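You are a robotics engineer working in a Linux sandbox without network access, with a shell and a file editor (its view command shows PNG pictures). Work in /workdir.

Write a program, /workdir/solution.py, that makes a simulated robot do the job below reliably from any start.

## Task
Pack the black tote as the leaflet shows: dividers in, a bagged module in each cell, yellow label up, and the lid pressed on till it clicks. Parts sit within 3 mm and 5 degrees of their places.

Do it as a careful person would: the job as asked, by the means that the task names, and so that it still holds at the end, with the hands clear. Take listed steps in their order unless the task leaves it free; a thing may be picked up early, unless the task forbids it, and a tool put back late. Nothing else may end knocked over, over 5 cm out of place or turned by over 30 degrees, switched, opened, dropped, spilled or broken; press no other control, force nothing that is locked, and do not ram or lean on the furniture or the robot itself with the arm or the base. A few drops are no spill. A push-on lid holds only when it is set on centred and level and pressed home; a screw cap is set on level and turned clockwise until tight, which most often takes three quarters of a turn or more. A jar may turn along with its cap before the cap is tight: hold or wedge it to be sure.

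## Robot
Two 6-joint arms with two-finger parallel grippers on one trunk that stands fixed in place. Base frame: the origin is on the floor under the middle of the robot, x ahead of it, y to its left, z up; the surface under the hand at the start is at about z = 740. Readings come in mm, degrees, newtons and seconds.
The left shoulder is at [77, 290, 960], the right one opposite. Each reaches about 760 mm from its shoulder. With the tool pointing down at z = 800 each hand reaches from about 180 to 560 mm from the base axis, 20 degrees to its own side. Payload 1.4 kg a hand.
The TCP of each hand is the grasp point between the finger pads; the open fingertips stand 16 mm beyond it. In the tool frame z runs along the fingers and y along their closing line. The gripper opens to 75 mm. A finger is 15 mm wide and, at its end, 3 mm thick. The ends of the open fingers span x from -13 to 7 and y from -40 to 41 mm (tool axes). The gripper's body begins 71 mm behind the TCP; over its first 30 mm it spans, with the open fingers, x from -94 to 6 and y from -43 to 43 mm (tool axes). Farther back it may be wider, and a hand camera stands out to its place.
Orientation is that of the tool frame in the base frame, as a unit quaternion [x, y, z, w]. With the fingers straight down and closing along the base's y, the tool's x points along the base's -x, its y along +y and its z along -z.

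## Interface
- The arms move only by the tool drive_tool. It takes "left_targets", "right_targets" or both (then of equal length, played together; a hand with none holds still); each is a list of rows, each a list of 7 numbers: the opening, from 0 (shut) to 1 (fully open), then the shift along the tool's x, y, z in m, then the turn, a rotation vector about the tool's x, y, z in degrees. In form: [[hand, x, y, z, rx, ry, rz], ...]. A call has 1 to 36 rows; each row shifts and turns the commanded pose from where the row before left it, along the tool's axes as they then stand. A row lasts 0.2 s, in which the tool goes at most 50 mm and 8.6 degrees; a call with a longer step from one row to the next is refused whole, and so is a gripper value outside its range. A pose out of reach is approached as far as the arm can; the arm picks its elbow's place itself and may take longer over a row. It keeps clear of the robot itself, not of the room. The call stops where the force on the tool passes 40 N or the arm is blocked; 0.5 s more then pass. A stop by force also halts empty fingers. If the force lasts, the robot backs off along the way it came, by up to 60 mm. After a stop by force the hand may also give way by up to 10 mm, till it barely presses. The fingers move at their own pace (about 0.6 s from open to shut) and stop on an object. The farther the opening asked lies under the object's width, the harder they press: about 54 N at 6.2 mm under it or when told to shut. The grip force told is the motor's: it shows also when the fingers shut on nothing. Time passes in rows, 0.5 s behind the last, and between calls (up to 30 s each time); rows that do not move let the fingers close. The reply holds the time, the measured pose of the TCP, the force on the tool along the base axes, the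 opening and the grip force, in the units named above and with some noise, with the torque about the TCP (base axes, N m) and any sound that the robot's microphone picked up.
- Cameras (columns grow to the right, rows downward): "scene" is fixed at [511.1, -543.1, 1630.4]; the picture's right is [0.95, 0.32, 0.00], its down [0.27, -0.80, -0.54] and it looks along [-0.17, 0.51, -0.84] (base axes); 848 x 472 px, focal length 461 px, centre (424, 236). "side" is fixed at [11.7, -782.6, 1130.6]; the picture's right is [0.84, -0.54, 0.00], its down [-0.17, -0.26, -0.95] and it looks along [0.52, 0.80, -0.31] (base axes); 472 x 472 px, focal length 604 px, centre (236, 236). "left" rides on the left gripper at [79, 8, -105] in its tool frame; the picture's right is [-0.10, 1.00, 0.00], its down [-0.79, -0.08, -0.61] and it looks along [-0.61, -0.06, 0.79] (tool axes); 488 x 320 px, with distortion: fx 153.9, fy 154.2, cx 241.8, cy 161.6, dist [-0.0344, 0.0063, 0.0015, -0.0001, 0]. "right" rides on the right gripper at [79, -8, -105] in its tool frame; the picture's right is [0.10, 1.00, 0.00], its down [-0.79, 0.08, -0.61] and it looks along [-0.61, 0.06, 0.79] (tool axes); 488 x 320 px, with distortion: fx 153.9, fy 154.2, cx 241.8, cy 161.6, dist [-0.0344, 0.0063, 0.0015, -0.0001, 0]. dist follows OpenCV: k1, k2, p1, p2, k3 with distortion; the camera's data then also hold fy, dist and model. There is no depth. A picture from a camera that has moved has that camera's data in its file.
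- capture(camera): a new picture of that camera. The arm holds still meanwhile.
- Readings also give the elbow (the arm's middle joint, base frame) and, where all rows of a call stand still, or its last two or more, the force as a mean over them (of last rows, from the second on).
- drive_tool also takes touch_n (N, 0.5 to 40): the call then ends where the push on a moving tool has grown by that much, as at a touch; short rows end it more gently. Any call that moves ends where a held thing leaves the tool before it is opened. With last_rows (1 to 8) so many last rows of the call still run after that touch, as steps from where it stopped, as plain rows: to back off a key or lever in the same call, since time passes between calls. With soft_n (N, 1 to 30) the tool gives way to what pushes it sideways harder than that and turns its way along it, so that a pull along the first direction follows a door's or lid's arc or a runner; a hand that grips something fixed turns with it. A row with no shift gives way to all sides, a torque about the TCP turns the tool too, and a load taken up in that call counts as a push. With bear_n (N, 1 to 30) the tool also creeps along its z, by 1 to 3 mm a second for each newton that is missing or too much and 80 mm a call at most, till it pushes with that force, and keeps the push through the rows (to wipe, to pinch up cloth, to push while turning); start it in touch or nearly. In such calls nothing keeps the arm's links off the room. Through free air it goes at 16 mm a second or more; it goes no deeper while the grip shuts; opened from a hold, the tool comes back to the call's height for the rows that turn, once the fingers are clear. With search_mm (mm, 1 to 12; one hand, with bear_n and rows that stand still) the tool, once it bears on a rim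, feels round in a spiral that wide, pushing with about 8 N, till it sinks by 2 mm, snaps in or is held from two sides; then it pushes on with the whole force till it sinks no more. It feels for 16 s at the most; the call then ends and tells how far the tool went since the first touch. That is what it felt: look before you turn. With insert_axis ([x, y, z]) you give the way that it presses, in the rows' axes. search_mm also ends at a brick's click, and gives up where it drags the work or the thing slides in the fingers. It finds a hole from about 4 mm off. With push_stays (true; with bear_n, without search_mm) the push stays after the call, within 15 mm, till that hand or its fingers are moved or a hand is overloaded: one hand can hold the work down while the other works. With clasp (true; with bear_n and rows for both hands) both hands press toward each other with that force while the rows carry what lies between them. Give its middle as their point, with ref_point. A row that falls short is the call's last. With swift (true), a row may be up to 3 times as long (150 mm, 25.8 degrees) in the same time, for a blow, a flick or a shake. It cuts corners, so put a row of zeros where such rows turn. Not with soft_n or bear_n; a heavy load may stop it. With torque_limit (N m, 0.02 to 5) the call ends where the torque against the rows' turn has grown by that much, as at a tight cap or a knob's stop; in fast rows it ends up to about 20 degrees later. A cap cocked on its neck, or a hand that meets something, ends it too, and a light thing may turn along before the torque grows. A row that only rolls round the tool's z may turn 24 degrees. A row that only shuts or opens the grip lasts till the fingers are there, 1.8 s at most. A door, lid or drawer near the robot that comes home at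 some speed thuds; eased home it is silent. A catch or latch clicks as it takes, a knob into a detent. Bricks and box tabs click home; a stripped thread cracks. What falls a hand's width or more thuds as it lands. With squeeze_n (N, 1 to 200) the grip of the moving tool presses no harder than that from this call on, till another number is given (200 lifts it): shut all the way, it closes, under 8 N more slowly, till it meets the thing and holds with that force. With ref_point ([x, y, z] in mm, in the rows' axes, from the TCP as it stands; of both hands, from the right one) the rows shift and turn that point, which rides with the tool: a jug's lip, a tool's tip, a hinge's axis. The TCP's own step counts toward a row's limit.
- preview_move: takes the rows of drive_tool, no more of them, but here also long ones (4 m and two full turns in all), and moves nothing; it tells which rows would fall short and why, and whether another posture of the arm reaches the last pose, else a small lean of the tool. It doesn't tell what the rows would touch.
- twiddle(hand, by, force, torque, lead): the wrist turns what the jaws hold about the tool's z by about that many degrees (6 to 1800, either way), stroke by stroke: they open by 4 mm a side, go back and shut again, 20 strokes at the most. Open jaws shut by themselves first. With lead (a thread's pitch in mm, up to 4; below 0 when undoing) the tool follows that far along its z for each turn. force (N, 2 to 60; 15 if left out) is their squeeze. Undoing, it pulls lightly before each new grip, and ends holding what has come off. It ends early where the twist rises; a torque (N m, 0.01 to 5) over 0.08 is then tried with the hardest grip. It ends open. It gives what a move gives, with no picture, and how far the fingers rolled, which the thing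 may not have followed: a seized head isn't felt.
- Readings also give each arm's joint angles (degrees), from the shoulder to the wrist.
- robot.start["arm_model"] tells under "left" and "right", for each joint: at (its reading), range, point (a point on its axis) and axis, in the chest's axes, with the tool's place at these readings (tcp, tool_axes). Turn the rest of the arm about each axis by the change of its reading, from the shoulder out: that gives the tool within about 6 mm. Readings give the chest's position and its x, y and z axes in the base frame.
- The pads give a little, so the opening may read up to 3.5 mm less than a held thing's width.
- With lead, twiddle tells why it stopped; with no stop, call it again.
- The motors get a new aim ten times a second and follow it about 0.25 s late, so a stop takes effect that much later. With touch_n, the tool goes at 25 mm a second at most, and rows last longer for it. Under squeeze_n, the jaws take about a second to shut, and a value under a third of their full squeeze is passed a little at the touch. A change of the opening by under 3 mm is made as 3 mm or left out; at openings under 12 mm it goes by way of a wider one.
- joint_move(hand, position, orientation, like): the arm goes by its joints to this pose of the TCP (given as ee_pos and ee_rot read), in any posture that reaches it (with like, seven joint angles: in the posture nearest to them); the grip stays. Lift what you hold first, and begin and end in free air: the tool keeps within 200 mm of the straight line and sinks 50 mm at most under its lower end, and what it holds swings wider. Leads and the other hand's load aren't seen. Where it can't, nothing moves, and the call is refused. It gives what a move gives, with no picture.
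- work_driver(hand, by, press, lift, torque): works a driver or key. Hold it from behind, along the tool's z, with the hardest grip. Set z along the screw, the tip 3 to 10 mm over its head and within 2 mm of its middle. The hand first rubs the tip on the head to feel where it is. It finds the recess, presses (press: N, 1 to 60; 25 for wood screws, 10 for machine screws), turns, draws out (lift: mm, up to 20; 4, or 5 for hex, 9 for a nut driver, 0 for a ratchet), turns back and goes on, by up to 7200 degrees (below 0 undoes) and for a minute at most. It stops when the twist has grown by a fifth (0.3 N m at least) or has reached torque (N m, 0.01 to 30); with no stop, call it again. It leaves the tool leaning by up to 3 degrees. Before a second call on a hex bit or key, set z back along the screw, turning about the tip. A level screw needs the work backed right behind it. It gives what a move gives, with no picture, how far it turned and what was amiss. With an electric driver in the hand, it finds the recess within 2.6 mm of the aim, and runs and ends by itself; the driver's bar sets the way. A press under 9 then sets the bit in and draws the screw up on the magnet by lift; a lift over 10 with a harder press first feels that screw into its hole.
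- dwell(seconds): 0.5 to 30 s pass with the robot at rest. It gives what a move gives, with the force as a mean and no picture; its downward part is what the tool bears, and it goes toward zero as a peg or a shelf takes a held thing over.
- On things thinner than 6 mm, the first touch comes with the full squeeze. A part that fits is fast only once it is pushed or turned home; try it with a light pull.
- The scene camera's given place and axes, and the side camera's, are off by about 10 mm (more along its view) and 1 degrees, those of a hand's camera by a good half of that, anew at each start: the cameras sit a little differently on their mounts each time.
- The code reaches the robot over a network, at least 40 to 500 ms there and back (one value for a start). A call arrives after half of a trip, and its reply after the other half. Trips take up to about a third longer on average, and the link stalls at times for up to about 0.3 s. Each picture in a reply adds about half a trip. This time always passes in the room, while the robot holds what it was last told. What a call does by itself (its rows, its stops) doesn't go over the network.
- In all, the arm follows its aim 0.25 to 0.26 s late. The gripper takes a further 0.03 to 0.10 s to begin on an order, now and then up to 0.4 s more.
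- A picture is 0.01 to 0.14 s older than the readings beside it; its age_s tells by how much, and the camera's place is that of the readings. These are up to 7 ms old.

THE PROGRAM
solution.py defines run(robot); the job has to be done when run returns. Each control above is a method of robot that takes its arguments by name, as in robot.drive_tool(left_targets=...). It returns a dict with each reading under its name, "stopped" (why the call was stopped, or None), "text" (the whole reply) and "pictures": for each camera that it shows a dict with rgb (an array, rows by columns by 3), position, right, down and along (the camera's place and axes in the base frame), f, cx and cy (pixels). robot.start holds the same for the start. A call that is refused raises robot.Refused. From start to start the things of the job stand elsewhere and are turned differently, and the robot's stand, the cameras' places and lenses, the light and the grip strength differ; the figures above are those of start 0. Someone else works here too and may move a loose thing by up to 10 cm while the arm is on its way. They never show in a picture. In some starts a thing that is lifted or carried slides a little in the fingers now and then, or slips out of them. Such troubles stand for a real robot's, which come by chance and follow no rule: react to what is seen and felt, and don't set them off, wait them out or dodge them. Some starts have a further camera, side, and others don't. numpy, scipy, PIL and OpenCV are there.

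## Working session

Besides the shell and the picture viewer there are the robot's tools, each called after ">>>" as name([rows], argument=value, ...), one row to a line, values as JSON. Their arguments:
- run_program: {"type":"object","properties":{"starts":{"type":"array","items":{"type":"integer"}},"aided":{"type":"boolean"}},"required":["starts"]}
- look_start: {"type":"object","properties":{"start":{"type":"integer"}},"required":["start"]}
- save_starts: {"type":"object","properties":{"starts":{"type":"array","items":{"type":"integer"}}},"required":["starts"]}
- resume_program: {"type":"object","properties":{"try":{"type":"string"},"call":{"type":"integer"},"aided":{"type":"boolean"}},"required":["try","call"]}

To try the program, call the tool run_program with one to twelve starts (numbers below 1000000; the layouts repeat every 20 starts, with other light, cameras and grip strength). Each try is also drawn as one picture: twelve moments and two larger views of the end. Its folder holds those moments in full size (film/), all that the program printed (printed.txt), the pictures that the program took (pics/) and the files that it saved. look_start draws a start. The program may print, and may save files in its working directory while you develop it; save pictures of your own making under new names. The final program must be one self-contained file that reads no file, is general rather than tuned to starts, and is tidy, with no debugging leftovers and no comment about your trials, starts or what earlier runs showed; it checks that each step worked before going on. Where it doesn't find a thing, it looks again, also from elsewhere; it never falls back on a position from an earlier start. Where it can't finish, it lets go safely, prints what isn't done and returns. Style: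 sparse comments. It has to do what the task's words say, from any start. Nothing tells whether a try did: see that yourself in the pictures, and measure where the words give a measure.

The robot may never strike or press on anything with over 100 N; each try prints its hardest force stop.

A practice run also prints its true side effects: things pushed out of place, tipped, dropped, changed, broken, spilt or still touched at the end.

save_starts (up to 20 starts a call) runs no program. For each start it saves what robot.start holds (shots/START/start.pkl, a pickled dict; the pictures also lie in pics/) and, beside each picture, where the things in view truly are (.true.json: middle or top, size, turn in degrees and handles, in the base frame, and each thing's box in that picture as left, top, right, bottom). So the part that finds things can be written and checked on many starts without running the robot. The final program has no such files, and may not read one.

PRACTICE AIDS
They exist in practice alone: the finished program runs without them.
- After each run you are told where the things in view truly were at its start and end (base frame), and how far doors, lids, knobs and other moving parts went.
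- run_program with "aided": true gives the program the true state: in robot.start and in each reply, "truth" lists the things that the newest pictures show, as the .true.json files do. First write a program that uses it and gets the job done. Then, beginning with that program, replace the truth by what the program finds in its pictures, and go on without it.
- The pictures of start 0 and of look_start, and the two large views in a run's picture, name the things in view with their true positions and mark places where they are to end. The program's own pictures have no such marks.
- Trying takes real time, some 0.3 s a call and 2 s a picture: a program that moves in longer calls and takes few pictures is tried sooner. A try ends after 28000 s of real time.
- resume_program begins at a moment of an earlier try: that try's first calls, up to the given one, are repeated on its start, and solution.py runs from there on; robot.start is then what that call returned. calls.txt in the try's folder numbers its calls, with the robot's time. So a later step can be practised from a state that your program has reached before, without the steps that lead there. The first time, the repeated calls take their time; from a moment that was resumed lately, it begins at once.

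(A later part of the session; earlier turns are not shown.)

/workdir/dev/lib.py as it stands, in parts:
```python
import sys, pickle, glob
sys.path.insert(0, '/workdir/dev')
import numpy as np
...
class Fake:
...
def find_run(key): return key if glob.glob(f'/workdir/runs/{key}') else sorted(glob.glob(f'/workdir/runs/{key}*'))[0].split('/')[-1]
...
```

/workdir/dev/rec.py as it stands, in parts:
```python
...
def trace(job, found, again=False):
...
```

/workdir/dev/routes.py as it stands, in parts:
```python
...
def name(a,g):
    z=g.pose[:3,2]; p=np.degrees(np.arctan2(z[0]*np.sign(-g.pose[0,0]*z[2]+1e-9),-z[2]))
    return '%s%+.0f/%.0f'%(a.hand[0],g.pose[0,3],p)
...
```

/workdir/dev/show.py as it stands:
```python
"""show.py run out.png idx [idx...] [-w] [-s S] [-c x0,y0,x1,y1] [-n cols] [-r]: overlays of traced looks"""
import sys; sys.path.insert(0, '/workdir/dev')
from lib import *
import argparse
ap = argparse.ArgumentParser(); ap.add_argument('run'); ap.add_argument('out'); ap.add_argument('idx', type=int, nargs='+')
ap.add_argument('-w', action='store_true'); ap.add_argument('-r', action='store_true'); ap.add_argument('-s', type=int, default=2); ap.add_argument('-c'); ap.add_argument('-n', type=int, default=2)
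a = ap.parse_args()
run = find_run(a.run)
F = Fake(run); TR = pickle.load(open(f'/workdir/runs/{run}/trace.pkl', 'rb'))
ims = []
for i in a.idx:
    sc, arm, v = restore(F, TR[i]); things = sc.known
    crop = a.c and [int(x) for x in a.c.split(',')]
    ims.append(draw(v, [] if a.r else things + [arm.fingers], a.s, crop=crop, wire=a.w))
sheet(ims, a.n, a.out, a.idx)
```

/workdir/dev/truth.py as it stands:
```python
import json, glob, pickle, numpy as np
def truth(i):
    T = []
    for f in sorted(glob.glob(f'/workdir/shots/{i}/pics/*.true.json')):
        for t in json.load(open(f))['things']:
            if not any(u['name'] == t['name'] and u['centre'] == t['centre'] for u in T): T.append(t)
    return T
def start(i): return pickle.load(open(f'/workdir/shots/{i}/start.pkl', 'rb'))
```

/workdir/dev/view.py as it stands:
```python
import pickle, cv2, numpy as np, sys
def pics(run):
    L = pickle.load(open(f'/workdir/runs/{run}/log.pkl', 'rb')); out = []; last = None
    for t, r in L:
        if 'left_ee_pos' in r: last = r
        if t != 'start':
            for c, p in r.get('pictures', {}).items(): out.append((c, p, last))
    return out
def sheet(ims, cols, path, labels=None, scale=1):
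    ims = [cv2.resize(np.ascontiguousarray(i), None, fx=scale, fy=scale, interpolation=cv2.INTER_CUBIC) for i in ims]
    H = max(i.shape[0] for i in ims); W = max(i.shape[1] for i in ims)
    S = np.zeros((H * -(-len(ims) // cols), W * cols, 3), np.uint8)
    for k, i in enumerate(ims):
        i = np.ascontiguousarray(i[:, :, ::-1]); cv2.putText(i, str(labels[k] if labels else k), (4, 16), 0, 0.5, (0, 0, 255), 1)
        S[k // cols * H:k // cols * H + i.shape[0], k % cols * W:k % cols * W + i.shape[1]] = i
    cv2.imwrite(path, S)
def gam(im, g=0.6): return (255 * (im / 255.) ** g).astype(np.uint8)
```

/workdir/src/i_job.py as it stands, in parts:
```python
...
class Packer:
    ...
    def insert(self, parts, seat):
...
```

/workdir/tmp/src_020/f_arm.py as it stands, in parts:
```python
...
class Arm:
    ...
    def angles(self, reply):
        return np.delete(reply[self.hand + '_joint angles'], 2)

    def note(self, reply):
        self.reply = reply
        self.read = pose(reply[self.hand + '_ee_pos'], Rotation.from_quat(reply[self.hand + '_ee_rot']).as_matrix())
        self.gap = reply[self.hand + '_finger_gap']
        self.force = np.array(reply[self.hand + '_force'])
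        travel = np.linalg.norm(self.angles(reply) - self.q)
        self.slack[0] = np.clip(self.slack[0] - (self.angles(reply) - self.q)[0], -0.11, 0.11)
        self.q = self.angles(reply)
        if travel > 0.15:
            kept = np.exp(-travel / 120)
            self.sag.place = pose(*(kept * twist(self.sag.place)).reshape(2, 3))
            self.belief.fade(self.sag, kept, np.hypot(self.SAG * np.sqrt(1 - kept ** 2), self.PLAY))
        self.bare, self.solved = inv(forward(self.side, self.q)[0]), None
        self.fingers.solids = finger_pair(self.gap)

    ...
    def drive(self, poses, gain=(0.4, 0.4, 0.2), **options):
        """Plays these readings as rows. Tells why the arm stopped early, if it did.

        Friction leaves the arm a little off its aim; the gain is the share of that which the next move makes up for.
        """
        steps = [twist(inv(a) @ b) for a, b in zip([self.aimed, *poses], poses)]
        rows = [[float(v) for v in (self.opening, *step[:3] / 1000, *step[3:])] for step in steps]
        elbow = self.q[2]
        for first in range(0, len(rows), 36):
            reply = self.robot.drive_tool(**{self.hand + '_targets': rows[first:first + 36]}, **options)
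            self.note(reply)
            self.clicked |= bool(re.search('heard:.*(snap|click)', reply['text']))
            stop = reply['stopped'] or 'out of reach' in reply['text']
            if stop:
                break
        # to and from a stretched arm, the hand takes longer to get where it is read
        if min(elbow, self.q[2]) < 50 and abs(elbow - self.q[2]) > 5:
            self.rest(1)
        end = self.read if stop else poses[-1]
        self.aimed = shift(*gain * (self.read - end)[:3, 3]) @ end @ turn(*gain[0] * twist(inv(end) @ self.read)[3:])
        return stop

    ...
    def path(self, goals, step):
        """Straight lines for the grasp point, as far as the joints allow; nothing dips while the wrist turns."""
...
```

>>> run_program(starts=[0,3,12,26], aided=true)

```text
start 0: the program ran to its end; ended at 688 s after 419 calls; force stops 0; side effects: none; picture: runs/021_start0/film.png
truly, at the start (base frame, mm): short divider middle [426.0, 283.0, 772.0], turned -126.0 degrees; long divider middle [458.0, 261.0, 772.0], turned -126.0 degrees; long divider middle [487.0, 240.0, 772.0], turned -126.0 degrees; long divider middle [516.0, 219.0, 772.0], turned -126.0 degrees; bagged module middle [334.0, -283.0, 774.0], turned -73.0 degrees; bagged module middle [386.0, -267.0, 774.0], turned -73.0 degrees; bagged module middle [437.0, -252.0, 774.0], turned -73.0 degrees; bagged module middle [489.0, -236.0, 774.0], turned -73.0 degrees; bagged module middle [365.0, -383.0, 774.0], turned -73.0 degrees; bagged module middle [416.0, -367.0, 774.0], turned -73.0 degrees; bagged module middle [468.0, -351.0, 774.0], turned -73.0 degrees; bagged module middle [519.0, -335.0, 774.0], turned -73.0 degrees; blue lid middle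 [301.0, -58.0, 758.0], turned -95.0 degrees; divider holder middle [471.0, 251.0, 751.0], turned -126.0 degrees; black tote middle [480.0, -20.0, 777.0], turned -90.0 degrees; bag holder middle [427.0, -309.0, 747.0], turned -73.0 degrees
truly, at the end (base frame, mm): short divider middle [479.0, -20.0, 773.0], turned 180.0 degrees; long divider middle [479.0, -21.0, 773.0], turned -90.0 degrees; long divider middle [508.0, 231.0, 768.0], turned -126.0 degrees; long divider middle [517.0, 218.0, 772.0], turned -126.0 degrees; bagged module middle [334.0, -283.0, 774.0], turned -73.0 degrees; bagged module middle [386.0, -268.0, 774.0], turned -73.0 degrees; bagged module middle [429.0, -254.0, 775.0], turned -73.0 degrees; bagged module middle [454.0, -242.0, 775.0], turned -73.0 degrees; bagged module middle [364.0, -383.0, 774.0], turned -73.0 degrees; bagged module middle [416.0, -367.0, 774.0], turned -73.0 degrees; bagged module middle [468.0, -351.0, 774.0], turned -73.0 degrees; bagged module middle [519.0, -335.0, 774.0], turned -73.0 degrees; blue lid middle [301.0, -58.0, 758.0], turned -95.0 degrees; bag holder middle [427.0, -309.0, 747.0], turned -73.0 degrees; divider holder middle [471.0, 251.0, 751.0], turned -126.0 degrees; scrap tray middle [395.0, 650.0, 754.0], turned -93.0 degrees
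the short divider slipped out; trying again
the long divider slipped out; trying again
the left arm was stopped on its way; trying again
the module slipped out; trying again
the module is not where it was; trying again
the right arm was stopped on its way; trying again
the right arm was stopped on its way; trying again
the right arm was stopped on its way; trying again
the right arm was stopped on its way; trying again
the module is not where it was; trying again
Trouble(Setback('the module is not where it was'))
Not in place: 2 x module, 1 x lid

start 3: the program ran to its end; ended at 494 s after 276 calls; force stops 1, the hardest at 40 N; side effects: none; picture: runs/021_start3/film.png
truly, at the start (base frame, mm): short divider middle [346.0, 248.0, 772.0], turned -88.0 degrees; long divider middle [385.0, 250.0, 772.0], turned -88.0 degrees; long divider middle [421.0, 251.0, 772.0], turned -88.0 degrees; long divider middle [457.0, 253.0, 772.0], turned -88.0 degrees; bagged module middle [258.0, -309.0, 774.0], turned -82.0 degrees; bagged module middle [311.0, -301.0, 774.0], turned -82.0 degrees; bagged module middle [365.0, -294.0, 774.0], turned -82.0 degrees; bagged module middle [418.0, -286.0, 774.0], turned -82.0 degrees; bagged module middle [273.0, -412.0, 774.0], turned -82.0 degrees; bagged module middle [326.0, -404.0, 774.0], turned -82.0 degrees; bagged module middle [380.0, -397.0, 774.0], turned -82.0 degrees; bagged module middle [433.0, -389.0, 774.0], turned -82.0 degrees; blue lid middle [247.0, -106.0, 758.0], turned -97.0 degrees; bag holder middle [346.0, -349.0, 747.0], turned -82.0 degrees; black tote middle [430.0, -70.0, 777.0], turned -90.0 degrees; divider holder middle [402.0, 251.0, 751.0], turned -88.0 degrees
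truly, at the end (base frame, mm): short divider middle [331.0, 96.0, 741.0], turned -66.0 degrees; long divider middle [385.0, 250.0, 772.0], turned -88.0 degrees; long divider middle [421.0, 251.0, 772.0], turned -88.0 degrees; long divider middle [457.0, 253.0, 772.0], turned -88.0 degrees; bagged module middle [258.0, -309.0, 774.0], turned -82.0 degrees; bagged module middle [311.0, -301.0, 774.0], turned -82.0 degrees; bagged module middle [365.0, -294.0, 774.0], turned -82.0 degrees; bagged module middle [418.0, -286.0, 774.0], turned -82.0 degrees; bagged module middle [273.0, -412.0, 774.0], turned -82.0 degrees; bagged module middle [326.0, -404.0, 774.0], turned -82.0 degrees; bagged module middle [380.0, -397.0, 774.0], turned -82.0 degrees; bagged module middle [433.0, -389.0, 774.0], turned -82.0 degrees; blue lid middle [247.0, -106.0, 758.0], turned -97.0 degrees; bag holder middle [346.0, -349.0, 747.0], turned -82.0 degrees; divider holder middle [402.0, 251.0, 751.0], turned -88.0 degrees; scrap tray middle [345.0, 600.0, 754.0], turned -93.0 degrees
the short divider slipped out; trying again
the short divider slipped out; trying again
the fingers missed the short divider; trying again
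the fingers missed the short divider; trying again
the fingers missed the short divider; trying again
the fingers missed the short divider; trying again
the fingers missed the short divider; trying again
Trouble(Setback('the fingers missed the short divider'))
Not in place: 1 x short divider, 1 x long divider, 2 x module, 1 x lid

start 12: the program ran to its end; ended at 900 s after 574 calls; force stops 0; side effects: none; picture: runs/021_start12/film.png
truly, at the start (base frame, mm): short divider middle [374.0, 405.0, 772.0], turned -128.0 degrees; long divider middle [405.0, 381.0, 772.0], turned -128.0 degrees; long divider middle [434.0, 359.0, 772.0], turned -128.0 degrees; long divider middle [462.0, 337.0, 772.0], turned -128.0 degrees; bagged module middle [315.0, -217.0, 774.0], turned -71.0 degrees; bagged module middle [366.0, -200.0, 774.0], turned -71.0 degrees; bagged module middle [417.0, -183.0, 774.0], turned -71.0 degrees; bagged module middle [468.0, -165.0, 774.0], turned -71.0 degrees; bagged module middle [348.0, -316.0, 774.0], turned -71.0 degrees; bagged module middle [399.0, -299.0, 774.0], turned -71.0 degrees; bagged module middle [450.0, -281.0, 774.0], turned -71.0 degrees; bagged module middle [501.0, -264.0, 774.0], turned -71.0 degrees; blue lid middle [246.0, 144.0, 758.0], turned -82.0 degrees; black tote middle [430.0, 80.0, 777.0], turned -90.0 degrees; divider holder middle [419.0, 371.0, 751.0], turned -128.0 degrees; bag holder middle [408.0, -241.0, 747.0], turned -71.0 degrees
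truly, at the end (base frame, mm): short divider middle [429.0, 81.0, 773.0], turned -180.0 degrees; long divider middle [405.0, 381.0, 772.0], turned -128.0 degrees; long divider middle [434.0, 359.0, 772.0], turned -128.0 degrees; long divider middle [429.0, 81.0, 773.0], turned -90.0 degrees; bagged module middle [315.0, -217.0, 774.0], turned -71.0 degrees; bagged module middle [366.0, -200.0, 774.0], turned -71.0 degrees; bagged module middle [446.0, 38.0, 776.0], turned -90.0 degrees; bagged module middle [412.0, 124.0, 776.0], turned -90.0 degrees; bagged module middle [348.0, -316.0, 774.0], turned -71.0 degrees; bagged module middle [399.0, -299.0, 774.0], turned -71.0 degrees; bagged module middle [450.0, -281.0, 774.0], turned -71.0 degrees; bagged module middle [501.0, -264.0, 774.0], turned -71.0 degrees; blue lid middle [429.0, 81.0, 821.0], turned -90.0 degrees; divider holder middle [419.0, 371.0, 751.0], turned -128.0 degrees; bag holder middle [408.0, -241.0, 747.0], turned -71.0 degrees; black tote middle [429.0, 81.0, 777.0], turned -90.0 degrees
truly, parts that move: bottom middle spares cabinet drawer slides from 0 (shut) to 125 (open) mm: 0 at the start, 0 to 0 on the way, 0 at the end
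the short divider slipped out; trying again
the long divider slipped out; trying again
the module slipped out; trying again
the module slipped out; trying again
the lid slipped out; trying again
the lid slipped out; trying again
the lid is not where it was; trying again
the lid slipped out; trying again
the lid is not where it was; trying again
the lid slipped out; trying again
The tote is packed and its lid has clicked.

start 26: the program ran to its end; ended at 302 s after 184 calls; force stops 0; side effects: none; picture: runs/021_start26/film.png
truly, at the start (base frame, mm): short divider middle [435.0, 367.0, 772.0], turned -100.0 degrees; long divider middle [473.0, 360.0, 772.0], turned -100.0 degrees; long divider middle [509.0, 354.0, 772.0], turned -100.0 degrees; long divider middle [544.0, 347.0, 772.0], turned -100.0 degrees; bagged module middle [461.0, -236.0, 774.0], turned -101.0 degrees; bagged module middle [514.0, -246.0, 774.0], turned -101.0 degrees; bagged module middle [567.0, -257.0, 774.0], turned -101.0 degrees; bagged module middle [620.0, -268.0, 774.0], turned -101.0 degrees; bagged module middle [441.0, -337.0, 774.0], turned -101.0 degrees; bagged module middle [494.0, -348.0, 774.0], turned -101.0 degrees; bagged module middle [546.0, -359.0, 774.0], turned -101.0 degrees; bagged module middle [599.0, -370.0, 774.0], turned -101.0 degrees; blue lid middle [340.0, 31.0, 758.0], turned -88.0 degrees; divider holder middle [490.0, 357.0, 751.0], turned -100.0 degrees; black tote middle [530.0, 30.0, 777.0], turned -90.0 degrees; bag holder middle [530.0, -303.0, 747.0], turned -101.0 degrees
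truly, at the end (base frame, mm): short divider middle [531.0, 29.0, 773.0], turned 0.0 degrees; long divider middle [473.0, 360.0, 772.0], turned -100.0 degrees; long divider middle [508.0, 354.0, 772.0], turned -100.0 degrees; long divider middle [261.0, 243.0, 741.0], turned -103.0 degrees; bagged module middle [461.0, -236.0, 774.0], turned -101.0 degrees; bagged module middle [514.0, -246.0, 774.0], turned -101.0 degrees; bagged module middle [567.0, -257.0, 774.0], turned -101.0 degrees; bagged module middle [620.0, -268.0, 774.0], turned -101.0 degrees; bagged module middle [441.0, -337.0, 774.0], turned -101.0 degrees; bagged module middle [494.0, -348.0, 774.0], turned -101.0 degrees; bagged module middle [546.0, -359.0, 774.0], turned -101.0 degrees; bagged module middle [599.0, -370.0, 774.0], turned -101.0 degrees; blue lid middle [340.0, 31.0, 758.0], turned -88.0 degrees; divider holder middle [490.0, 357.0, 751.0], turned -100.0 degrees; bag holder middle [530.0, -303.0, 747.0], turned -101.0 degrees; scrap tray middle [445.0, 700.0, 754.0], turned -93.0 degrees
the short divider slipped out; trying again
the fingers missed the long divider; trying again
the left arm was stopped on its way; trying again
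the left arm was stopped on its way; trying again
the left arm was stopped on its way; trying again
the left arm was stopped on its way; trying again
the left arm was stopped on its way; trying again
the left arm was stopped on its way; trying again
Trouble(Setback('the long divider slipped out'))
Not in place: 1 x long divider, 2 x module, 1 x lid
```

```bash
cd /workdir; f(){ grep -vE " (cen|low|align|doubt|press|search|fingers) " runs/$1/log.txt | cut -c1-210; }; f 021_start0 | head -90
```

```text
p3 plan short divider 0.66 (left,[0.0 0.0 51.3],[31.3 -0.0 177.3])
p4 at part (123,128) [423.5 281.0 746.0]
p5 at part (77,100) [423.4 281.2 746.0]
p5 gripped 2.30 54.40 [-1.1 -0.4 0.1] [-0.1 -0.2 -0.5 -0.2 -0.2 0.1]
p5 MEDDLE short divider 0
p5 SETBACK the short divider slipped out
p9 lying short divider 390 433 0.00 [419.9 283.8 768.0] [-0.0 -0.2 1.0]
p9 lying short divider 185 206 0.00 [420.7 285.0 768.2] [-0.0 0.2 -1.0]
p9 plan short divider 0.66 (left,[0.0 0.0 51.3],[0.0 -20.0 0.0])
p10 at part (71,88) [423.2 281.0 742.3]
p11 at part (74,92) [423.2 281.0 742.4]
p11 gripped 2.30 54.10 [-0.1 -0.1 -0.1] [-0.7 -0.6 0.2 0.3 0.0 -0.1]
p13 held (136,139) (273,290) off [1.7 2.8 85.9 0.4 0.1 0.7]
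p15 held (127,133) (272,295) off [-0.1 0.2 65.1 -0.0 0.1 -0.1]
p17 held (108,115) (300,314) off [0.4 -0.7 39.0 -0.0 0.0 -0.0]
p17 release 748.00 [-0.6 0.4 0.5 0.1 -0.0 -0.0] [-1.7 1.3 0.5] 29.53
p17 opened 11.30 [0.5 0.5 -0.3 0.1 -0.0 0.1]
p19 PLACED short divider (129,142) [-0.1 -0.1 0.4 0.1 0.1 -0.0]
p19 SNAP 107 164.30
p19 plan long divider 1.86 (left,[-45.0 0.0 50.3],[-15.7 0.0 179.3])
p20 at part (145,169) [478.9 238.5 746.0]
p21 at part (157,181) [479.0 238.5 746.0]
p21 gripped 2.00 53.70 [-2.4 -0.6 0.0] [-0.9 -0.7 0.5 0.5 -0.2 0.1]
p21 MEDDLE long divider 0
p21 SETBACK the long divider slipped out
p21    TEXT 124 left hand out of reach, approached as far as the arm can: row 4 (row 4: joint 4 at its end (1 is at the shoulder); short by 9.0 mm and 0.0 degrees)
p21    TEXT 125 left hand out of reach, approached as far as the arm can: row 2 (row 2: joint 4 at its end (1 is at the shoulder); short by 18.0 mm and 3.0 degrees)
p21 SETBACK the left arm was stopped on its way
p25 lying long divider 166 188 0.00 [501.6 228.9 770.5] [0.0 -0.6 0.8]
p25 lying long divider 254 286 0.00 [501.1 229.3 768.9] [0.0 0.5 -0.8]
p25 plan long divider 1.88 (left,[-45.0 0.0 50.3],[-15.7 0.0 179.3])
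p26 at part (118,169) [449.5 259.4 746.0]
p27 at part (130,181) [449.5 259.4 746.0]
p27 gripped 2.00 53.40 [-2.6 -0.2 -0.2] [-0.3 -0.9 -0.5 0.0 -0.3 0.1]
p29 held (204,262) (190,202) off [-2.3 1.1 81.5 -0.1 0.4 0.3]
p31 held (201,253) (188,202) off [-0.4 0.5 65.8 -0.0 0.0 0.1]
p33 held (145,239) (214,231) off [0.3 -0.8 39.5 -0.1 0.1 -0.0]
p33 release 748.00 [0.5 -0.2 0.2 -0.1 0.0 0.0] [3.7 -0.4 -0.1] 3.58
p33 opened 10.90 [-0.6 0.1 -0.4 -0.1 0.2 0.1]
p35 PLACED long divider (215,228) [0.0 0.1 0.6 -0.1 0.0 0.1]
p35 SNAP 191 292.30
p35 plan module 0.71 (right,[0.0 0.0 63.3],[0.0 -20.0 0.0])
p36 at part (75,78) [479.4 -238.2 745.0]
p37 at part (83,86) [479.4 -238.4 745.0]
p37 gripped 20.30 31.70 [0.3 -0.4 -0.1] [0.4 -0.2 -1.5 0.1 0.1 0.0]
p37 MEDDLE module 1
p37 SETBACK the module slipped out
p41 lying module 111 333 4.00 [429.8 -252.1 793.2] [0.2 1.0 0.1]
p41 lying module 81 276 4.00 [427.7 -253.5 793.5] [0.2 -1.0 -0.1]
p45 lying module 41 285 4.00 [399.5 -271.2 822.4] [-0.4 0.7 0.6]
p45 lying module 34 191 4.00 [399.1 -270.3 822.6] [-0.4 -0.7 -0.6]
p49 lying module 49 131 4.00 [428.4 -245.2 789.5] [0.3 0.9 0.3]
p49 lying module 49 112 4.00 [427.6 -248.0 788.3] [0.3 -0.9 -0.3]
p49 plan module 19.00 (right,[-13.0 -14.5 29.0],[-0.0 127.3 -127.3]) (left,[13.0 0.0 62.9],[0.0 -10.0 0.0])
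p50 at part (18,83) [400.4 -248.7 798.2]
p50 SETBACK the module is not where it was
p50    TEXT 264 right hand out of reach, approached as far as the arm can: row 4 (row 4: joint 4 at its end (1 is at the shoulder); short by 22.0 mm and 0.0 degrees)
p50    TEXT 265 right hand out of reach, approached as far as the arm can: row 2 (row 2: joint 4 at its end (1 is at the shoulder); short by 20.0 mm and 1.0 degrees)
p50 SETBACK the right arm was stopped on its way
p50    TEXT 266 right hand out of reach, approached as far as the arm can: row 2 (row 2: joint 4 at its end (1 is at the shoulder); short by 13.0 mm and 0.0 degrees)
p50    TEXT 267 right hand out of reach, approached as far as the arm can: row 2 (row 2: joint 4 at its end (1 is at the shoulder); short by 11.0 mm and 0.0 degrees)
p50 SETBACK the right arm was stopped on its way
p50    TEXT 268 right hand out of reach, approached as far as the arm can: row 2 (row 2: joint 4 at its end (1 is at the shoulder); short by 9.0 mm and 0.0 degrees)
p50    TEXT 269 right hand out of reach, approached as far as the arm can: row 2 (row 2: joint 4 at its end (1 is at the shoulder); short by 8.0 mm and 0.0 degrees)
p50 SETBACK the right arm was stopped on its way
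p50    TEXT 270 right hand out of reach, approached as far as the arm can: row 2 (row 2: joint 4 at its end (1 is at the shoulder); short by 6.0 mm and 0.0 degrees)
p50    TEXT 271 right hand out of reach, approached as far as the arm can: row 2 (row 2: joint 4 at its end (1 is at the shoulder); short by 4.0 mm and 0.0 degrees)
p50 SETBACK the right arm was stopped on its way
p54 lying module 121 489 4.00 [422.8 -256.8 797.4] [0.1 -0.4 0.9]
p54 lying module 121 358 4.00 [424.2 -255.9 798.9] [0.2 0.4 -0.9]
p58 lying module 54 156 4.00 [412.7 -266.4 793.8] [0.1 1.0 -0.0]
p58 lying module 57 155 4.00 [412.4 -266.7 793.9] [0.1 -1.0 -0.0]
p62 lying module 46 132 4.00 [423.2 -229.6 795.4] [0.9 -0.2 0.4]
p62 lying module 38 114 4.00 [423.1 -229.4 795.5] [0.9 0.2 -0.4]
p66 lying module 8 25 4.00 [646.9 51.8 820.5] [-0.7 -0.3 -0.6]
p66 lying module 8 22 4.00 [646.8 51.7 820.5] [-0.7 0.3 0.6]
p70 lying module 66 156 4.00 [411.0 -266.8 797.7] [0.1 1.0 -0.0]
p70 lying module 63 156 4.00 [410.2 -266.7 798.7] [0.1 -1.0 0.0]
p70 plan module 19.60 (right,[0.0 14.5 29.0],[-90.0 -0.0 0.0]) (left,[-25.0 0.0 62.3],[-15.7 0.0 179.3])
p71 at part (19,68) [401.5 -239.4 799.2]
p71 SETBACK the module is not where it was
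p75 lying module 49 256 4.00 [414.0 -259.5 790.6] [0.1 1.0 0.0]
p75 lying module 50 237 4.00 [413.3 -258.3 791.3] [0.1 -1.0 -0.0]
p79 lying module 60 153 4.00 [409.2 -267.3 801.3] [-0.1 1.0 0.0]
p79 lying module 57 153 4.00 [409.5 -267.4 801.0] [-0.1 -1.0 -0.0]
p83 lying module 49 138 4.00 [429.9 -246.6 788.4] [0.3 0.9 0.3]
p83 lying module 49 117 4.00 [427.6 -249.9 786.6] [0.3 -0.9 -0.3]
p83 plan module 19.01 (right,[-13.0 -14.5 29.0],[-0.0 127.3 -127.3]) (left,[13.0 0.0 62.9],[0.0 -10.0 0.0])
p84 at part (19,83) [400.0 -249.8 795.6]
p84 SETBACK the module is not where it was
```

```bash
cd /workdir; f(){ grep -vE " (cen|low|align|doubt|press|search|fingers) " runs/$1/log.txt | cut -c1-210; }; f 021_start3 | head -42; echo; f 021_start26 | head -50
```

```text
p3 plan short divider 0.48 (left,[0.0 0.0 51.3],[0.0 -20.0 0.0])
p4 at part (98,104) [348.6 250.2 746.0]
p5 at part (103,111) [348.1 250.4 746.0]
p5 gripped 2.20 55.10 [-0.5 -0.7 1.0] [0.3 -0.3 0.8 0.1 -0.2 0.1]
p5 MEDDLE short divider 1
p5 SETBACK the short divider slipped out
p9 lying short divider 244 352 0.00 [324.3 258.7 752.6] [-0.0 1.0 -0.3]
p9 lying short divider 228 405 0.00 [322.5 258.7 756.2] [-0.0 -1.0 0.2]
p9 plan short divider 20.65 (left,[28.0 14.9 26.0],[-90.0 -0.0 0.0]) (right,[0.0 0.0 50.9],[15.7 -0.0 179.3])
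p10 at part (119,137) [349.2 259.9 759.3]
p11 at part (139,156) [349.2 260.0 759.4]
p11 gripped 50.70 7.20 [-1.6 -1.1 4.1] [0.3 0.5 -1.0 -0.0 0.4 0.1]
p11 plan short divider 16.00 (left,[28.3 13.9 26.0],[-90.0 -0.3 0.3]) (right,[0.0 0.0 50.9],[15.7 -0.0 179.3])
p11    TEXT 72 stopped in row 10 (left hand): the held thing left the tool; the commanded pose is now the measured one
p11 SETBACK the short divider slipped out
p15 lying short divider 281 301 0.00 [330.7 98.2 744.0] [0.0 1.0 -0.1]
p15 lying short divider 243 279 0.00 [330.8 99.0 743.4] [0.0 -1.0 0.0]
p15 plan short divider 20.50 (left,[28.0 14.9 26.0],[-90.0 -0.0 0.0]) (right,[0.0 0.0 50.9],[15.7 -0.0 179.3])
p16 at part (130,136) [354.8 108.6 745.7]
p17 at part (143,151) [354.8 108.5 745.4]
p17 gripped 30.50 5.20 [0.1 3.0 8.5] [3.4 -13.1 4.4 3.0 0.6 0.6]
p21 lying short divider 332 346 0.00 [331.2 98.4 743.0] [0.0 1.0 0.0]
p21 lying short divider 302 341 0.00 [331.5 98.7 743.6] [0.0 -1.0 -0.1]
p21 plan short divider 20.50 (left,[28.0 14.9 26.0],[-90.0 -0.0 0.0]) (right,[0.0 0.0 50.9],[15.7 -0.0 179.3])
p22 at part (129,138) [355.3 108.8 743.4]
p23 at part (143,155) [355.2 108.7 743.2]
p23 gripped 35.80 5.50 [0.0 3.2 10.2] [3.5 -11.5 4.5 2.8 0.6 1.0]
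p27 lying short divider 328 348 0.00 [331.0 98.5 742.9] [0.0 1.0 0.0]
p27 lying short divider 293 337 0.00 [331.4 98.7 743.6] [0.0 -1.0 -0.1]
p27 plan short divider 20.50 (left,[28.0 14.9 26.0],[-90.0 -0.0 0.0]) (right,[0.0 0.0 50.9],[15.7 -0.0 179.3])
p28 at part (129,136) [355.1 108.9 742.8]
p29 at part (144,155) [355.1 108.8 742.7]
p29 gripped 33.90 6.10 [-0.3 4.4 10.7] [4.0 -11.3 5.2 2.8 0.6 0.8]
p33 lying short divider 295 334 0.00 [331.2 98.8 742.7] [-0.0 1.0 -0.0]
p33 lying short divider 328 344 0.00 [330.8 98.5 742.8] [-0.0 -1.0 -0.0]
p33 plan short divider 20.50 (left,[-28.0 -14.9 26.0],[-0.0 127.3 -127.3]) (right,[0.0 0.0 50.9],[0.0 -10.0 0.0])
p34 at part (131,137) [354.9 108.9 743.7]
p35 at part (144,154) [354.9 108.8 743.6]
p35 gripped 32.50 5.20 [0.1 4.2 12.0] [3.5 -11.9 5.7 2.4 0.7 0.9]
p39 lying short divider 327 345 0.00 [330.7 98.6 743.0] [0.0 1.0 0.0]
p39 lying short divider 295 337 0.00 [331.1 98.7 743.2] [0.0 -1.0 -0.0]
p39 plan short divider 20.50 (left,[28.0 14.9 26.0],[-90.0 -0.0 0.0]) (right,[0.0 0.0 50.9],[15.7 -0.0 179.3])

p3 plan short divider 0.51 (left,[0.0 0.0 51.3],[0.0 -20.0 0.0])
p4 at part (139,148) [425.2 371.5 746.0]
p5 at part (132,142) [425.1 371.5 746.0]
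p5 gripped 2.20 52.30 [-0.5 -0.6 0.7] [0.2 -0.2 -0.7 -0.1 0.2 0.1]
p5 MEDDLE short divider 1
p5 SETBACK the short divider slipped out
p9 lying short divider 393 454 0.00 [418.8 365.9 772.2] [-0.0 -0.0 1.0]
p9 lying short divider 288 312 0.00 [418.9 363.6 771.3] [-0.0 0.0 -1.0]
p9 plan short divider 0.50 (left,[0.0 0.0 51.3],[0.0 -20.0 0.0])
p10 at part (88,97) [418.6 366.5 746.1]
p11 at part (109,125) [418.6 366.5 746.1]
p11 gripped 2.20 51.60 [-0.5 0.3 -0.7] [0.7 -0.1 -0.1 0.1 0.1 -0.2]
p13 held (175,184) (221,228) off [1.1 3.3 79.4 0.4 0.3 -0.0]
p15 held (170,178) (221,235) off [0.1 0.0 68.1 0.1 0.1 0.3]
p17 held (155,160) (349,357) off [-0.3 -0.2 39.1 0.0 -0.0 0.1]
p17 release 748.00 [0.8 -0.3 0.4 -0.1 -0.2 0.0] [-0.8 -0.1 0.5] 28.54
p17 opened 11.20 [0.4 -1.0 0.3 -0.2 -0.2 -0.1]
p19 PLACED short divider (166,176) [-0.1 -0.2 0.5 0.3 0.1 0.0]
p19 SNAP 113 194.10
p19 plan long divider 1.28 (left,[-45.0 0.0 51.3],[0.0 -20.0 0.0])
p20 at part (115,123) [530.6 351.8 746.1]
p21 at part (102,108) [530.7 351.7 746.1]
p21 gripped 0.00 39.20 [2.2 1.3 15.3] [1.4 -3.4 14.5 1.5 -1.0 -0.5]
p21    TEXT 130 left hand out of reach, approached as far as the arm can: row 3 (row 3: joint 4 at its end (1 is at the shoulder); short by 19.0 mm and 1.0 degrees)
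p21    TEXT 132 left hand out of reach, approached as far as the arm can: row 1 (row 1: joint 4 at its end (1 is at the shoulder); short by 24.0 mm and 0.0 degrees)
p21    TEXT 133 left hand out of reach, approached as far as the arm can: row 1 (row 1: joint 4 at its end (1 is at the shoulder); short by 13.0 mm and 0.0 degrees)
p21 SETBACK the left arm was stopped on its way
p21    TEXT 134 left hand out of reach, approached as far as the arm can: row 1 (row 1: joint 4 at its end (1 is at the shoulder); short by 11.0 mm and 0.0 degrees)
p21    TEXT 135 left hand out of reach, approached as far as the arm can: row 1 (row 1: joint 4 at its end (1 is at the shoulder); short by 22.0 mm and 0.0 degrees)
p21 SETBACK the left arm was stopped on its way
p21    TEXT 136 left hand out of reach, approached as far as the arm can: row 1 (row 1: joint 4 at its end (1 is at the shoulder); short by 12.0 mm and 0.0 degrees)
p21    TEXT 137 left hand out of reach, approached as far as the arm can: row 1 (row 1: joint 4 at its end (1 is at the shoulder); short by 6.0 mm and 0.0 degrees)
p21 SETBACK the left arm was stopped on its way
p21    TEXT 138 left hand out of reach, approached as far as the arm can: row 3 (row 3: joint 4 at its end (1 is at the shoulder); short by 34.0 mm and 1.0 degrees)
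p21    TEXT 140 left hand out of reach, approached as far as the arm can: row 3 (row 3: joint 4 at its end (1 is at the shoulder); short by 32.0 mm and 1.0 degrees)
p21 SETBACK the left arm was stopped on its way
p21    TEXT 141 left hand out of reach, approached as far as the arm can: row 2 (row 2: joint 4 at its end (1 is at the shoulder); short by 12.0 mm and 0.0 degrees)
p21    TEXT 142 left hand out of reach, approached as far as the arm can: row 2 (row 2: joint 4 at its end (1 is at the shoulder); short by 9.0 mm and 1.0 degrees)
p21 SETBACK the left arm was stopped on its way
p21    TEXT 143 left hand out of reach, approached as far as the arm can: row 2 (row 2: joint 4 at its end (1 is at the shoulder); short by 6.0 mm and 0.0 degrees)
p21    TEXT 144 left hand out of reach, approached as far as the arm can: row 2 (row 2: joint 4 at its end (1 is at the shoulder); short by 4.0 mm and 0.0 degrees)
p21 SETBACK the left arm was stopped on its way
p25 lying long divider 701 734 1.12 [529.1 350.6 771.1] [-0.0 0.1 1.0]
p25 lying long divider 316 333 0.00 [529.5 350.0 770.3] [-0.0 -0.1 -1.0]
p25 plan long divider 1.27 (left,[-45.0 0.0 51.3],[0.0 -20.0 0.0])
p26 at part (109,114) [532.5 350.9 745.2]
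p27 at part (98,106) [532.5 351.0 745.2]
p27 gripped 2.20 52.60 [0.8 -0.1 2.1] [0.5 -0.4 0.3 0.2 -0.2 0.1]
p27 MEDDLE long divider 2
p27 SETBACK the long divider slipped out
```

```bash
cd /workdir; cat > dev/calls.py <<'EOF'
"""calls.py run hand from to: readings by call, between two looks"""
import sys; sys.path.insert(0,'/workdir/dev')
from lib import *
run=find_run(sys.argv[1]); F=Fake(run); TR=pickle.load(open(f'/workdir/runs/{run}/trace.pkl','rb')); h=sys.argv[2]
a=TR[int(sys.argv[3])]['call']
for n in range(a-1,a+int(sys.argv[4])):
    (name,kw),r=F.L[n]
    if h+'_ee_pos' not in r: continue
    rows=np.array(kw.get(h+'_targets',np.zeros((0,7))))
    near=[(x['name'][:5],x['centre'],x.get('tilt')) for x in r.get('truth',[]) if np.linalg.norm(np.subtract(x['centre'],r[h+'_ee_pos']))<55 and 'holder' not in x['name']]
    print(n,name[:5],len(rows),(rows[:,1:4].sum(0)*1000).round(1),r[h+'_ee_pos'],r[h+'_force'],r[h+'_finger_gap'],np.round(r[h+'_joint angles'][3:5]),near)
EOF
python3 dev/calls.py 021_start26 left 21 9; python3 dev/calls.py 021_start3 left 23 9; python3 dev/show.py 021_start26 tmp/a.png 20 21 -s 3 -c 100,40,400,300;  python3 dev/show.py 021_start3 tmp/b.png 22 23 -s 3 -c 100,40,400,300; python3 -c "
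import cv2,numpy as np; cv2.imwrite('tmp/a.png',np.vstack([cv2.imread('tmp/a.png'),cv2.imread('tmp/b.png')]))"; grep -vE " (cen|low|align|doubt|press|search|fingers|held) " runs/021_start12/log.txt | cut -c1-200 | tail -n +12
```

```text
120 dwell 0 [0. 0. 0.] [566.6, 399.1, 824.8] [-0.7, 0.7, -0.7] 24.5 [34. 82.] []
122 drive 4 [ 5.5 -5.7 25.6] [558.4, 399.6, 814.8] [-5.4, -1.3, 2.9] 24.5 [35. 83.] []
123 drive 1 [-0.5 -2.6  4.5] [556.2, 399.4, 814.0] [-9.0, -2.1, 3.6] 24.5 [36. 83.] []
124 drive 1 [ 0.9 -1.6  9.4] [563.3, 398.4, 814.7] [-4.2, -1.0, 8.3] 24.5 [34. 82.] []
125 drive 1 [ 0.7 -6.5 10.8] [562.7, 398.4, 813.8] [0.4, 1.2, 13.2] 24.5 [34. 83.] []
126 drive 1 [ 1.3 -6.1  9.4] [554.9, 399.4, 811.5] [-3.0, -0.3, 10.9] 24.1 [36. 83.] []
127 drive 1 [ 0.9 -1.1  8.9] [555.1, 399.3, 811.2] [4.1, 1.3, 14.5] 24.1 [36. 83.] []
128 drive 2 [0. 0. 0.] [556.2, 399.2, 812.0] [2.2, 1.3, 15.3] 0.0 [35. 83.] []
129 drive 2 [0. 0. 0.] [557.8, 398.6, 811.7] [1.4, 1.4, 16.1] 24.1 [35. 83.] []
128 dwell 0 [0. 0. 0.] [340.7, 71.9, 785.3] [0.3, 1.0, 0.5] 73.1 [96. 44.] [('short', [331.0, 96.0, 741.0], 90)]
130 drive 4 [-1.9 -1.3 25.8] [341.4, 68.6, 765.4] [-1.5, 0.9, 4.1] 73.1 [97. 40.] [('short', [331.0, 96.0, 741.0], 90)]
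131 drive 1 [ 1.  -0.8  1.1] [341.0, 68.4, 765.4] [-3.7, 3.4, 4.9] 73.1 [97. 40.] [('short', [331.0, 96.0, 741.0], 90)]
132 drive 1 [ 0.9 -1.3  3.8] [341.1, 68.3, 765.2] [-1.9, 1.9, 6.1] 73.1 [97. 40.] [('short', [331.0, 96.0, 741.0], 90)]
133 drive 1 [ 1.4 -0.9  3.7] [341.1, 68.5, 765.0] [-2.7, 2.4, 8.4] 72.8 [97. 40.] [('short', [331.0, 96.0, 741.0], 90)]
134 drive 1 [ 1.  -0.9  3.1] [341.1, 68.1, 764.7] [-2.4, 2.3, 8.1] 72.8 [97. 40.] [('short', [331.0, 96.0, 741.0], 90)]
135 drive 1 [ 0.7 -0.8  3. ] [340.9, 68.1, 764.4] [-3.4, 4.0, 9.5] 72.8 [97. 40.] [('short', [331.0, 96.0, 741.0], 90)]
136 drive 2 [0. 0. 0.] [351.4, 71.6, 764.3] [0.0, 3.2, 10.2] 35.8 [97. 39.] [('short', [331.0, 96.0, 741.0], 90)]
137 drive 2 [0. 0. 0.] [344.0, 67.7, 763.8] [-3.8, 4.1, 10.7] 72.5 [97. 40.] [('short', [331.0, 96.0, 741.0], 90)]
p12 gripped 2.20 59.00 [-1.8 -0.1 0.3] [-0.1 -0.2 -0.3 0.2 0.3 -0.1]
p18 release 748.00 [-0.4 0.0 0.5 -0.0 0.3 0.1] [0.4 -0.4 0.4] 23.27
p18 opened 11.20 [0.0 -0.5 -0.1 -0.1 0.2 0.2]
p20 PLACED short divider (154,166) [-0.0 -0.1 0.1 0.0 0.1 0.0]
p20 SNAP 113 186.60
p20 plan long divider 0.96 (left,[-28.0 0.0 50.9],[15.7 -0.0 179.3])
p21 at part (172,180) [453.7 341.3 746.0]
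p22 at part (191,199) [453.7 341.2 746.0]
p22 gripped 2.00 59.10 [-1.3 0.6 0.2] [-0.9 -0.2 0.0 0.1 -0.2 0.0]
p22 MEDDLE long divider 0
p22 SETBACK the long divider slipped out
p26 lying long divider 634 667 1.03 [454.8 339.6 771.2] [-0.0 -0.1 1.0]
p26 lying long divider 353 370 0.00 [455.4 340.1 770.9] [-0.0 0.1 -1.0]
p26 plan long divider 0.96 (left,[-28.0 0.0 50.9],[15.7 -0.0 179.3])
p27 at part (179,190) [452.8 341.4 745.5]
p28 at part (181,184) [452.8 341.4 745.7]
p28 gripped 2.00 59.00 [-0.3 -1.0 -0.8] [-0.7 -0.9 0.1 0.2 -0.1 0.1]
p34 release 748.00 [-0.8 -1.2 0.2 -0.4 0.1 0.2] [-4.2 2.1 0.6] 16.84
p34 opened 11.10 [0.0 0.0 0.4 -0.0 -0.0 0.0]
p36 PLACED long divider (216,234) [0.0 -0.1 -0.3 0.0 -0.1 0.0]
p36 SNAP 192 298.60
p36 plan module 1.08 (right,[0.0 0.0 63.3],[0.0 -28.0 0.0])
p37 at part (81,84) [459.8 -163.5 745.0]
p38 at part (81,83) [459.9 -163.6 744.9]
p38 gripped 20.10 35.40 [0.9 -0.7 0.7] [0.5 -0.0 -1.3 0.2 0.2 0.2]
p38 MEDDLE module 0
p38 SETBACK the module slipped out
p42 lying module 294 304 4.00 [459.4 -161.6 772.5] [0.0 -0.1 1.0]
p42 lying module 113 167 4.00 [459.3 -161.2 771.3] [0.0 0.1 -1.0]
p42 plan module 0.78 (right,[0.0 0.0 63.3],[43.5 -0.0 174.7])
p43 at part (45,47) [457.5 -162.1 744.0]
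p44 at part (48,48) [457.5 -162.0 744.0]
p44 gripped 20.10 35.10 [-1.0 -1.4 0.1] [1.2 1.7 2.9 -0.2 0.1 0.1]
p58 release 754.00 [0.1 -0.6 6.6 -0.1 0.0 0.1] [1.6 1.0 -1.2] 4.03
p58 opened 24.00 [-0.8 0.7 10.2 0.2 0.1 0.1]
p60 PLACED module (112,118) [0.7 -1.3 -0.0 0.0 0.0 0.5]
p60 SNAP 294 456.60
p60 plan module 0.37 (right,[0.0 0.0 63.3],[0.0 -20.0 0.0])
p61 at part (54,54) [409.5 -181.9 744.9]
p62 at part (58,59) [409.5 -182.0 744.9]
p62 gripped 20.20 35.70 [0.6 0.3 1.4] [-0.7 -1.0 -1.2 0.3 0.1 -0.2]
p62 MEDDLE module 0
p62 SETBACK the module slipped out
p66 lying module 274 286 4.00 [436.4 -172.1 766.3] [-0.0 1.0 -0.1]
p66 lying module 198 338 4.00 [436.8 -171.7 767.0] [-0.0 -1.0 0.1]
p66 plan module 18.95 (right,[13.0 14.5 29.0],[-90.0 -0.0 0.0]) (left,[-13.0 0.0 62.9],[15.7 -0.0 179.3])
p67 at part (105,106) [408.7 -181.7 767.5]
p68 at part (117,120) [408.7 -181.7 767.0]
p68 gripped 57.60 35.60 [-1.2 -1.0 -0.2] [0.3 0.9 0.1 -0.1 -0.1 -0.1]
p68 plan module 16.50 (right,[13.3 14.6 29.0],[-90.0 0.0 -0.0]) (left,[-13.0 0.0 62.9],[15.7 -0.0 179.3])
p70 meet False (156,180) [2.8 -125.5 79.4 0.7 0.6 -0.5]
p72 meet False (141,154) [2.2 -1.4 35.6 0.1 -0.5 0.7]
p74 meet False (114,127) [0.9 -1.2 0.4 -0.0 -0.1 0.5]
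p74 gripped 20.60 35.40 [1.6 0.1 0.1] [0.3 -0.1 0.2 0.2 -0.2 -0.2]
p74 plan module 0.00 (left,[-13.2 0.0 63.2],[15.4 -0.0 179.3])
p82 release 757.00 [-0.0 -0.1 11.1 -0.1 0.1 0.1] [-0.8 0.2 0.0] 5.43
p82 opened 24.30 [0.4 0.7 9.2 0.2 -0.1 0.1]
p84 PLACED module (107,108) [0.6 -1.3 0.0 0.2 -0.0 0.2]
p84 SNAP 391 618.10
p84 plan lid 0.19 (left,[0.0 0.0 33.9],[0.0 -10.0 0.0])
p85 at part (116,117) [238.0 145.6 740.0]
p86 at part (122,133) [237.9 145.6 740.0]
p86 gripped 11.40 58.80 [1.1 -0.7 0.8] [0.3 0.3 -1.1 -0.0 -0.1 0.0]
p86 SETBACK the lid slipped out
p90 lying lid 457 458 4.00 [235.6 146.2 759.2] [0.0 0.0 1.0]
p90 lying lid 457 457 4.00 [235.5 146.5 734.0] [0.0 -0.0 -1.0]
p90 plan lid 0.20 (left,[0.0 0.0 33.9],[15.7 -0.0 179.3])
p91 at part (135,135) [235.1 146.9 740.4]
p92 at part (133,133) [235.0 147.0 740.6]
p92 gripped 11.40 58.60 [0.6 0.4 1.2] [0.8 1.4 0.2 -0.1 0.2 -0.2]
p92 SETBACK the lid slipped out
p96 lying lid 285 458 4.00 [233.5 145.8 771.1] [-0.1 -0.0 1.0]
p96 lying lid 323 457 4.00 [232.3 148.6 741.2] [-0.1 0.0 -1.0]
p96 plan lid 0.20 (left,[0.0 0.0 33.9],[0.0 -10.0 0.0])
p97 at part (79,147) [229.8 148.2 751.7]
p98 at part (52,137) [229.8 148.2 751.1]
p98 SETBACK the lid is not where it was
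p99 plan lid 0.20 (left,[0.0 0.0 33.9],[0.0 -10.0 0.0])
p100 at part (137,137) [232.3 148.9 740.0]
p101 at part (134,134) [232.2 148.8 740.0]
p101 gripped 11.40 58.90 [-0.2 -0.7 0.7] [0.8 0.3 -0.1 -0.1 0.3 -0.0]
p101 MEDDLE lid 1
p101 SETBACK the lid slipped out
p105 lying lid 218 468 4.00 [244.7 142.5 776.8] [-0.2 -0.0 1.0]
p105 lying lid 297 470 4.00 [243.4 147.2 746.1] [-0.1 0.0 -1.0]
p105 plan lid 0.19 (left,[0.0 0.0 33.9],[0.0 -10.0 0.0])
p106 at part (16,115) [244.3 146.2 758.7]
p106 SETBACK the lid is not where it was
p107 plan lid 0.19 (left,[0.0 0.0 33.9],[15.7 -0.0 179.3])
p108 at part (127,127) [242.5 146.3 740.0]
p109 at part (136,136) [242.2 146.5 740.0]
p109 gripped 11.40 59.20 [-0.2 0.9 -0.7] [0.1 0.5 0.3 0.0 -0.1 0.0]
p109 SETBACK the lid slipped out
p113 lying lid 462 462 4.00 [239.8 146.7 758.9] [0.0 0.0 1.0]
p113 lying lid 460 460 4.00 [239.8 147.0 733.7] [0.0 0.0 -1.0]
p113 plan lid 0.19 (left,[0.0 0.0 33.9],[15.7 -0.0 179.3])
p114 at part (144,144) [239.5 147.5 740.2]
p115 at part (134,134) [239.4 147.6 740.2]
p115 gripped 11.40 58.60 [0.3 -0.1 1.6] [1.3 0.1 0.1 -0.0 0.2 -0.4]
p123    TEXT 565 heard: snap
p125 LID True (244,247) [-0.4 0.5 -0.6 -0.1 0.0 0.0]
p125 SNAP 572 892.60
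```

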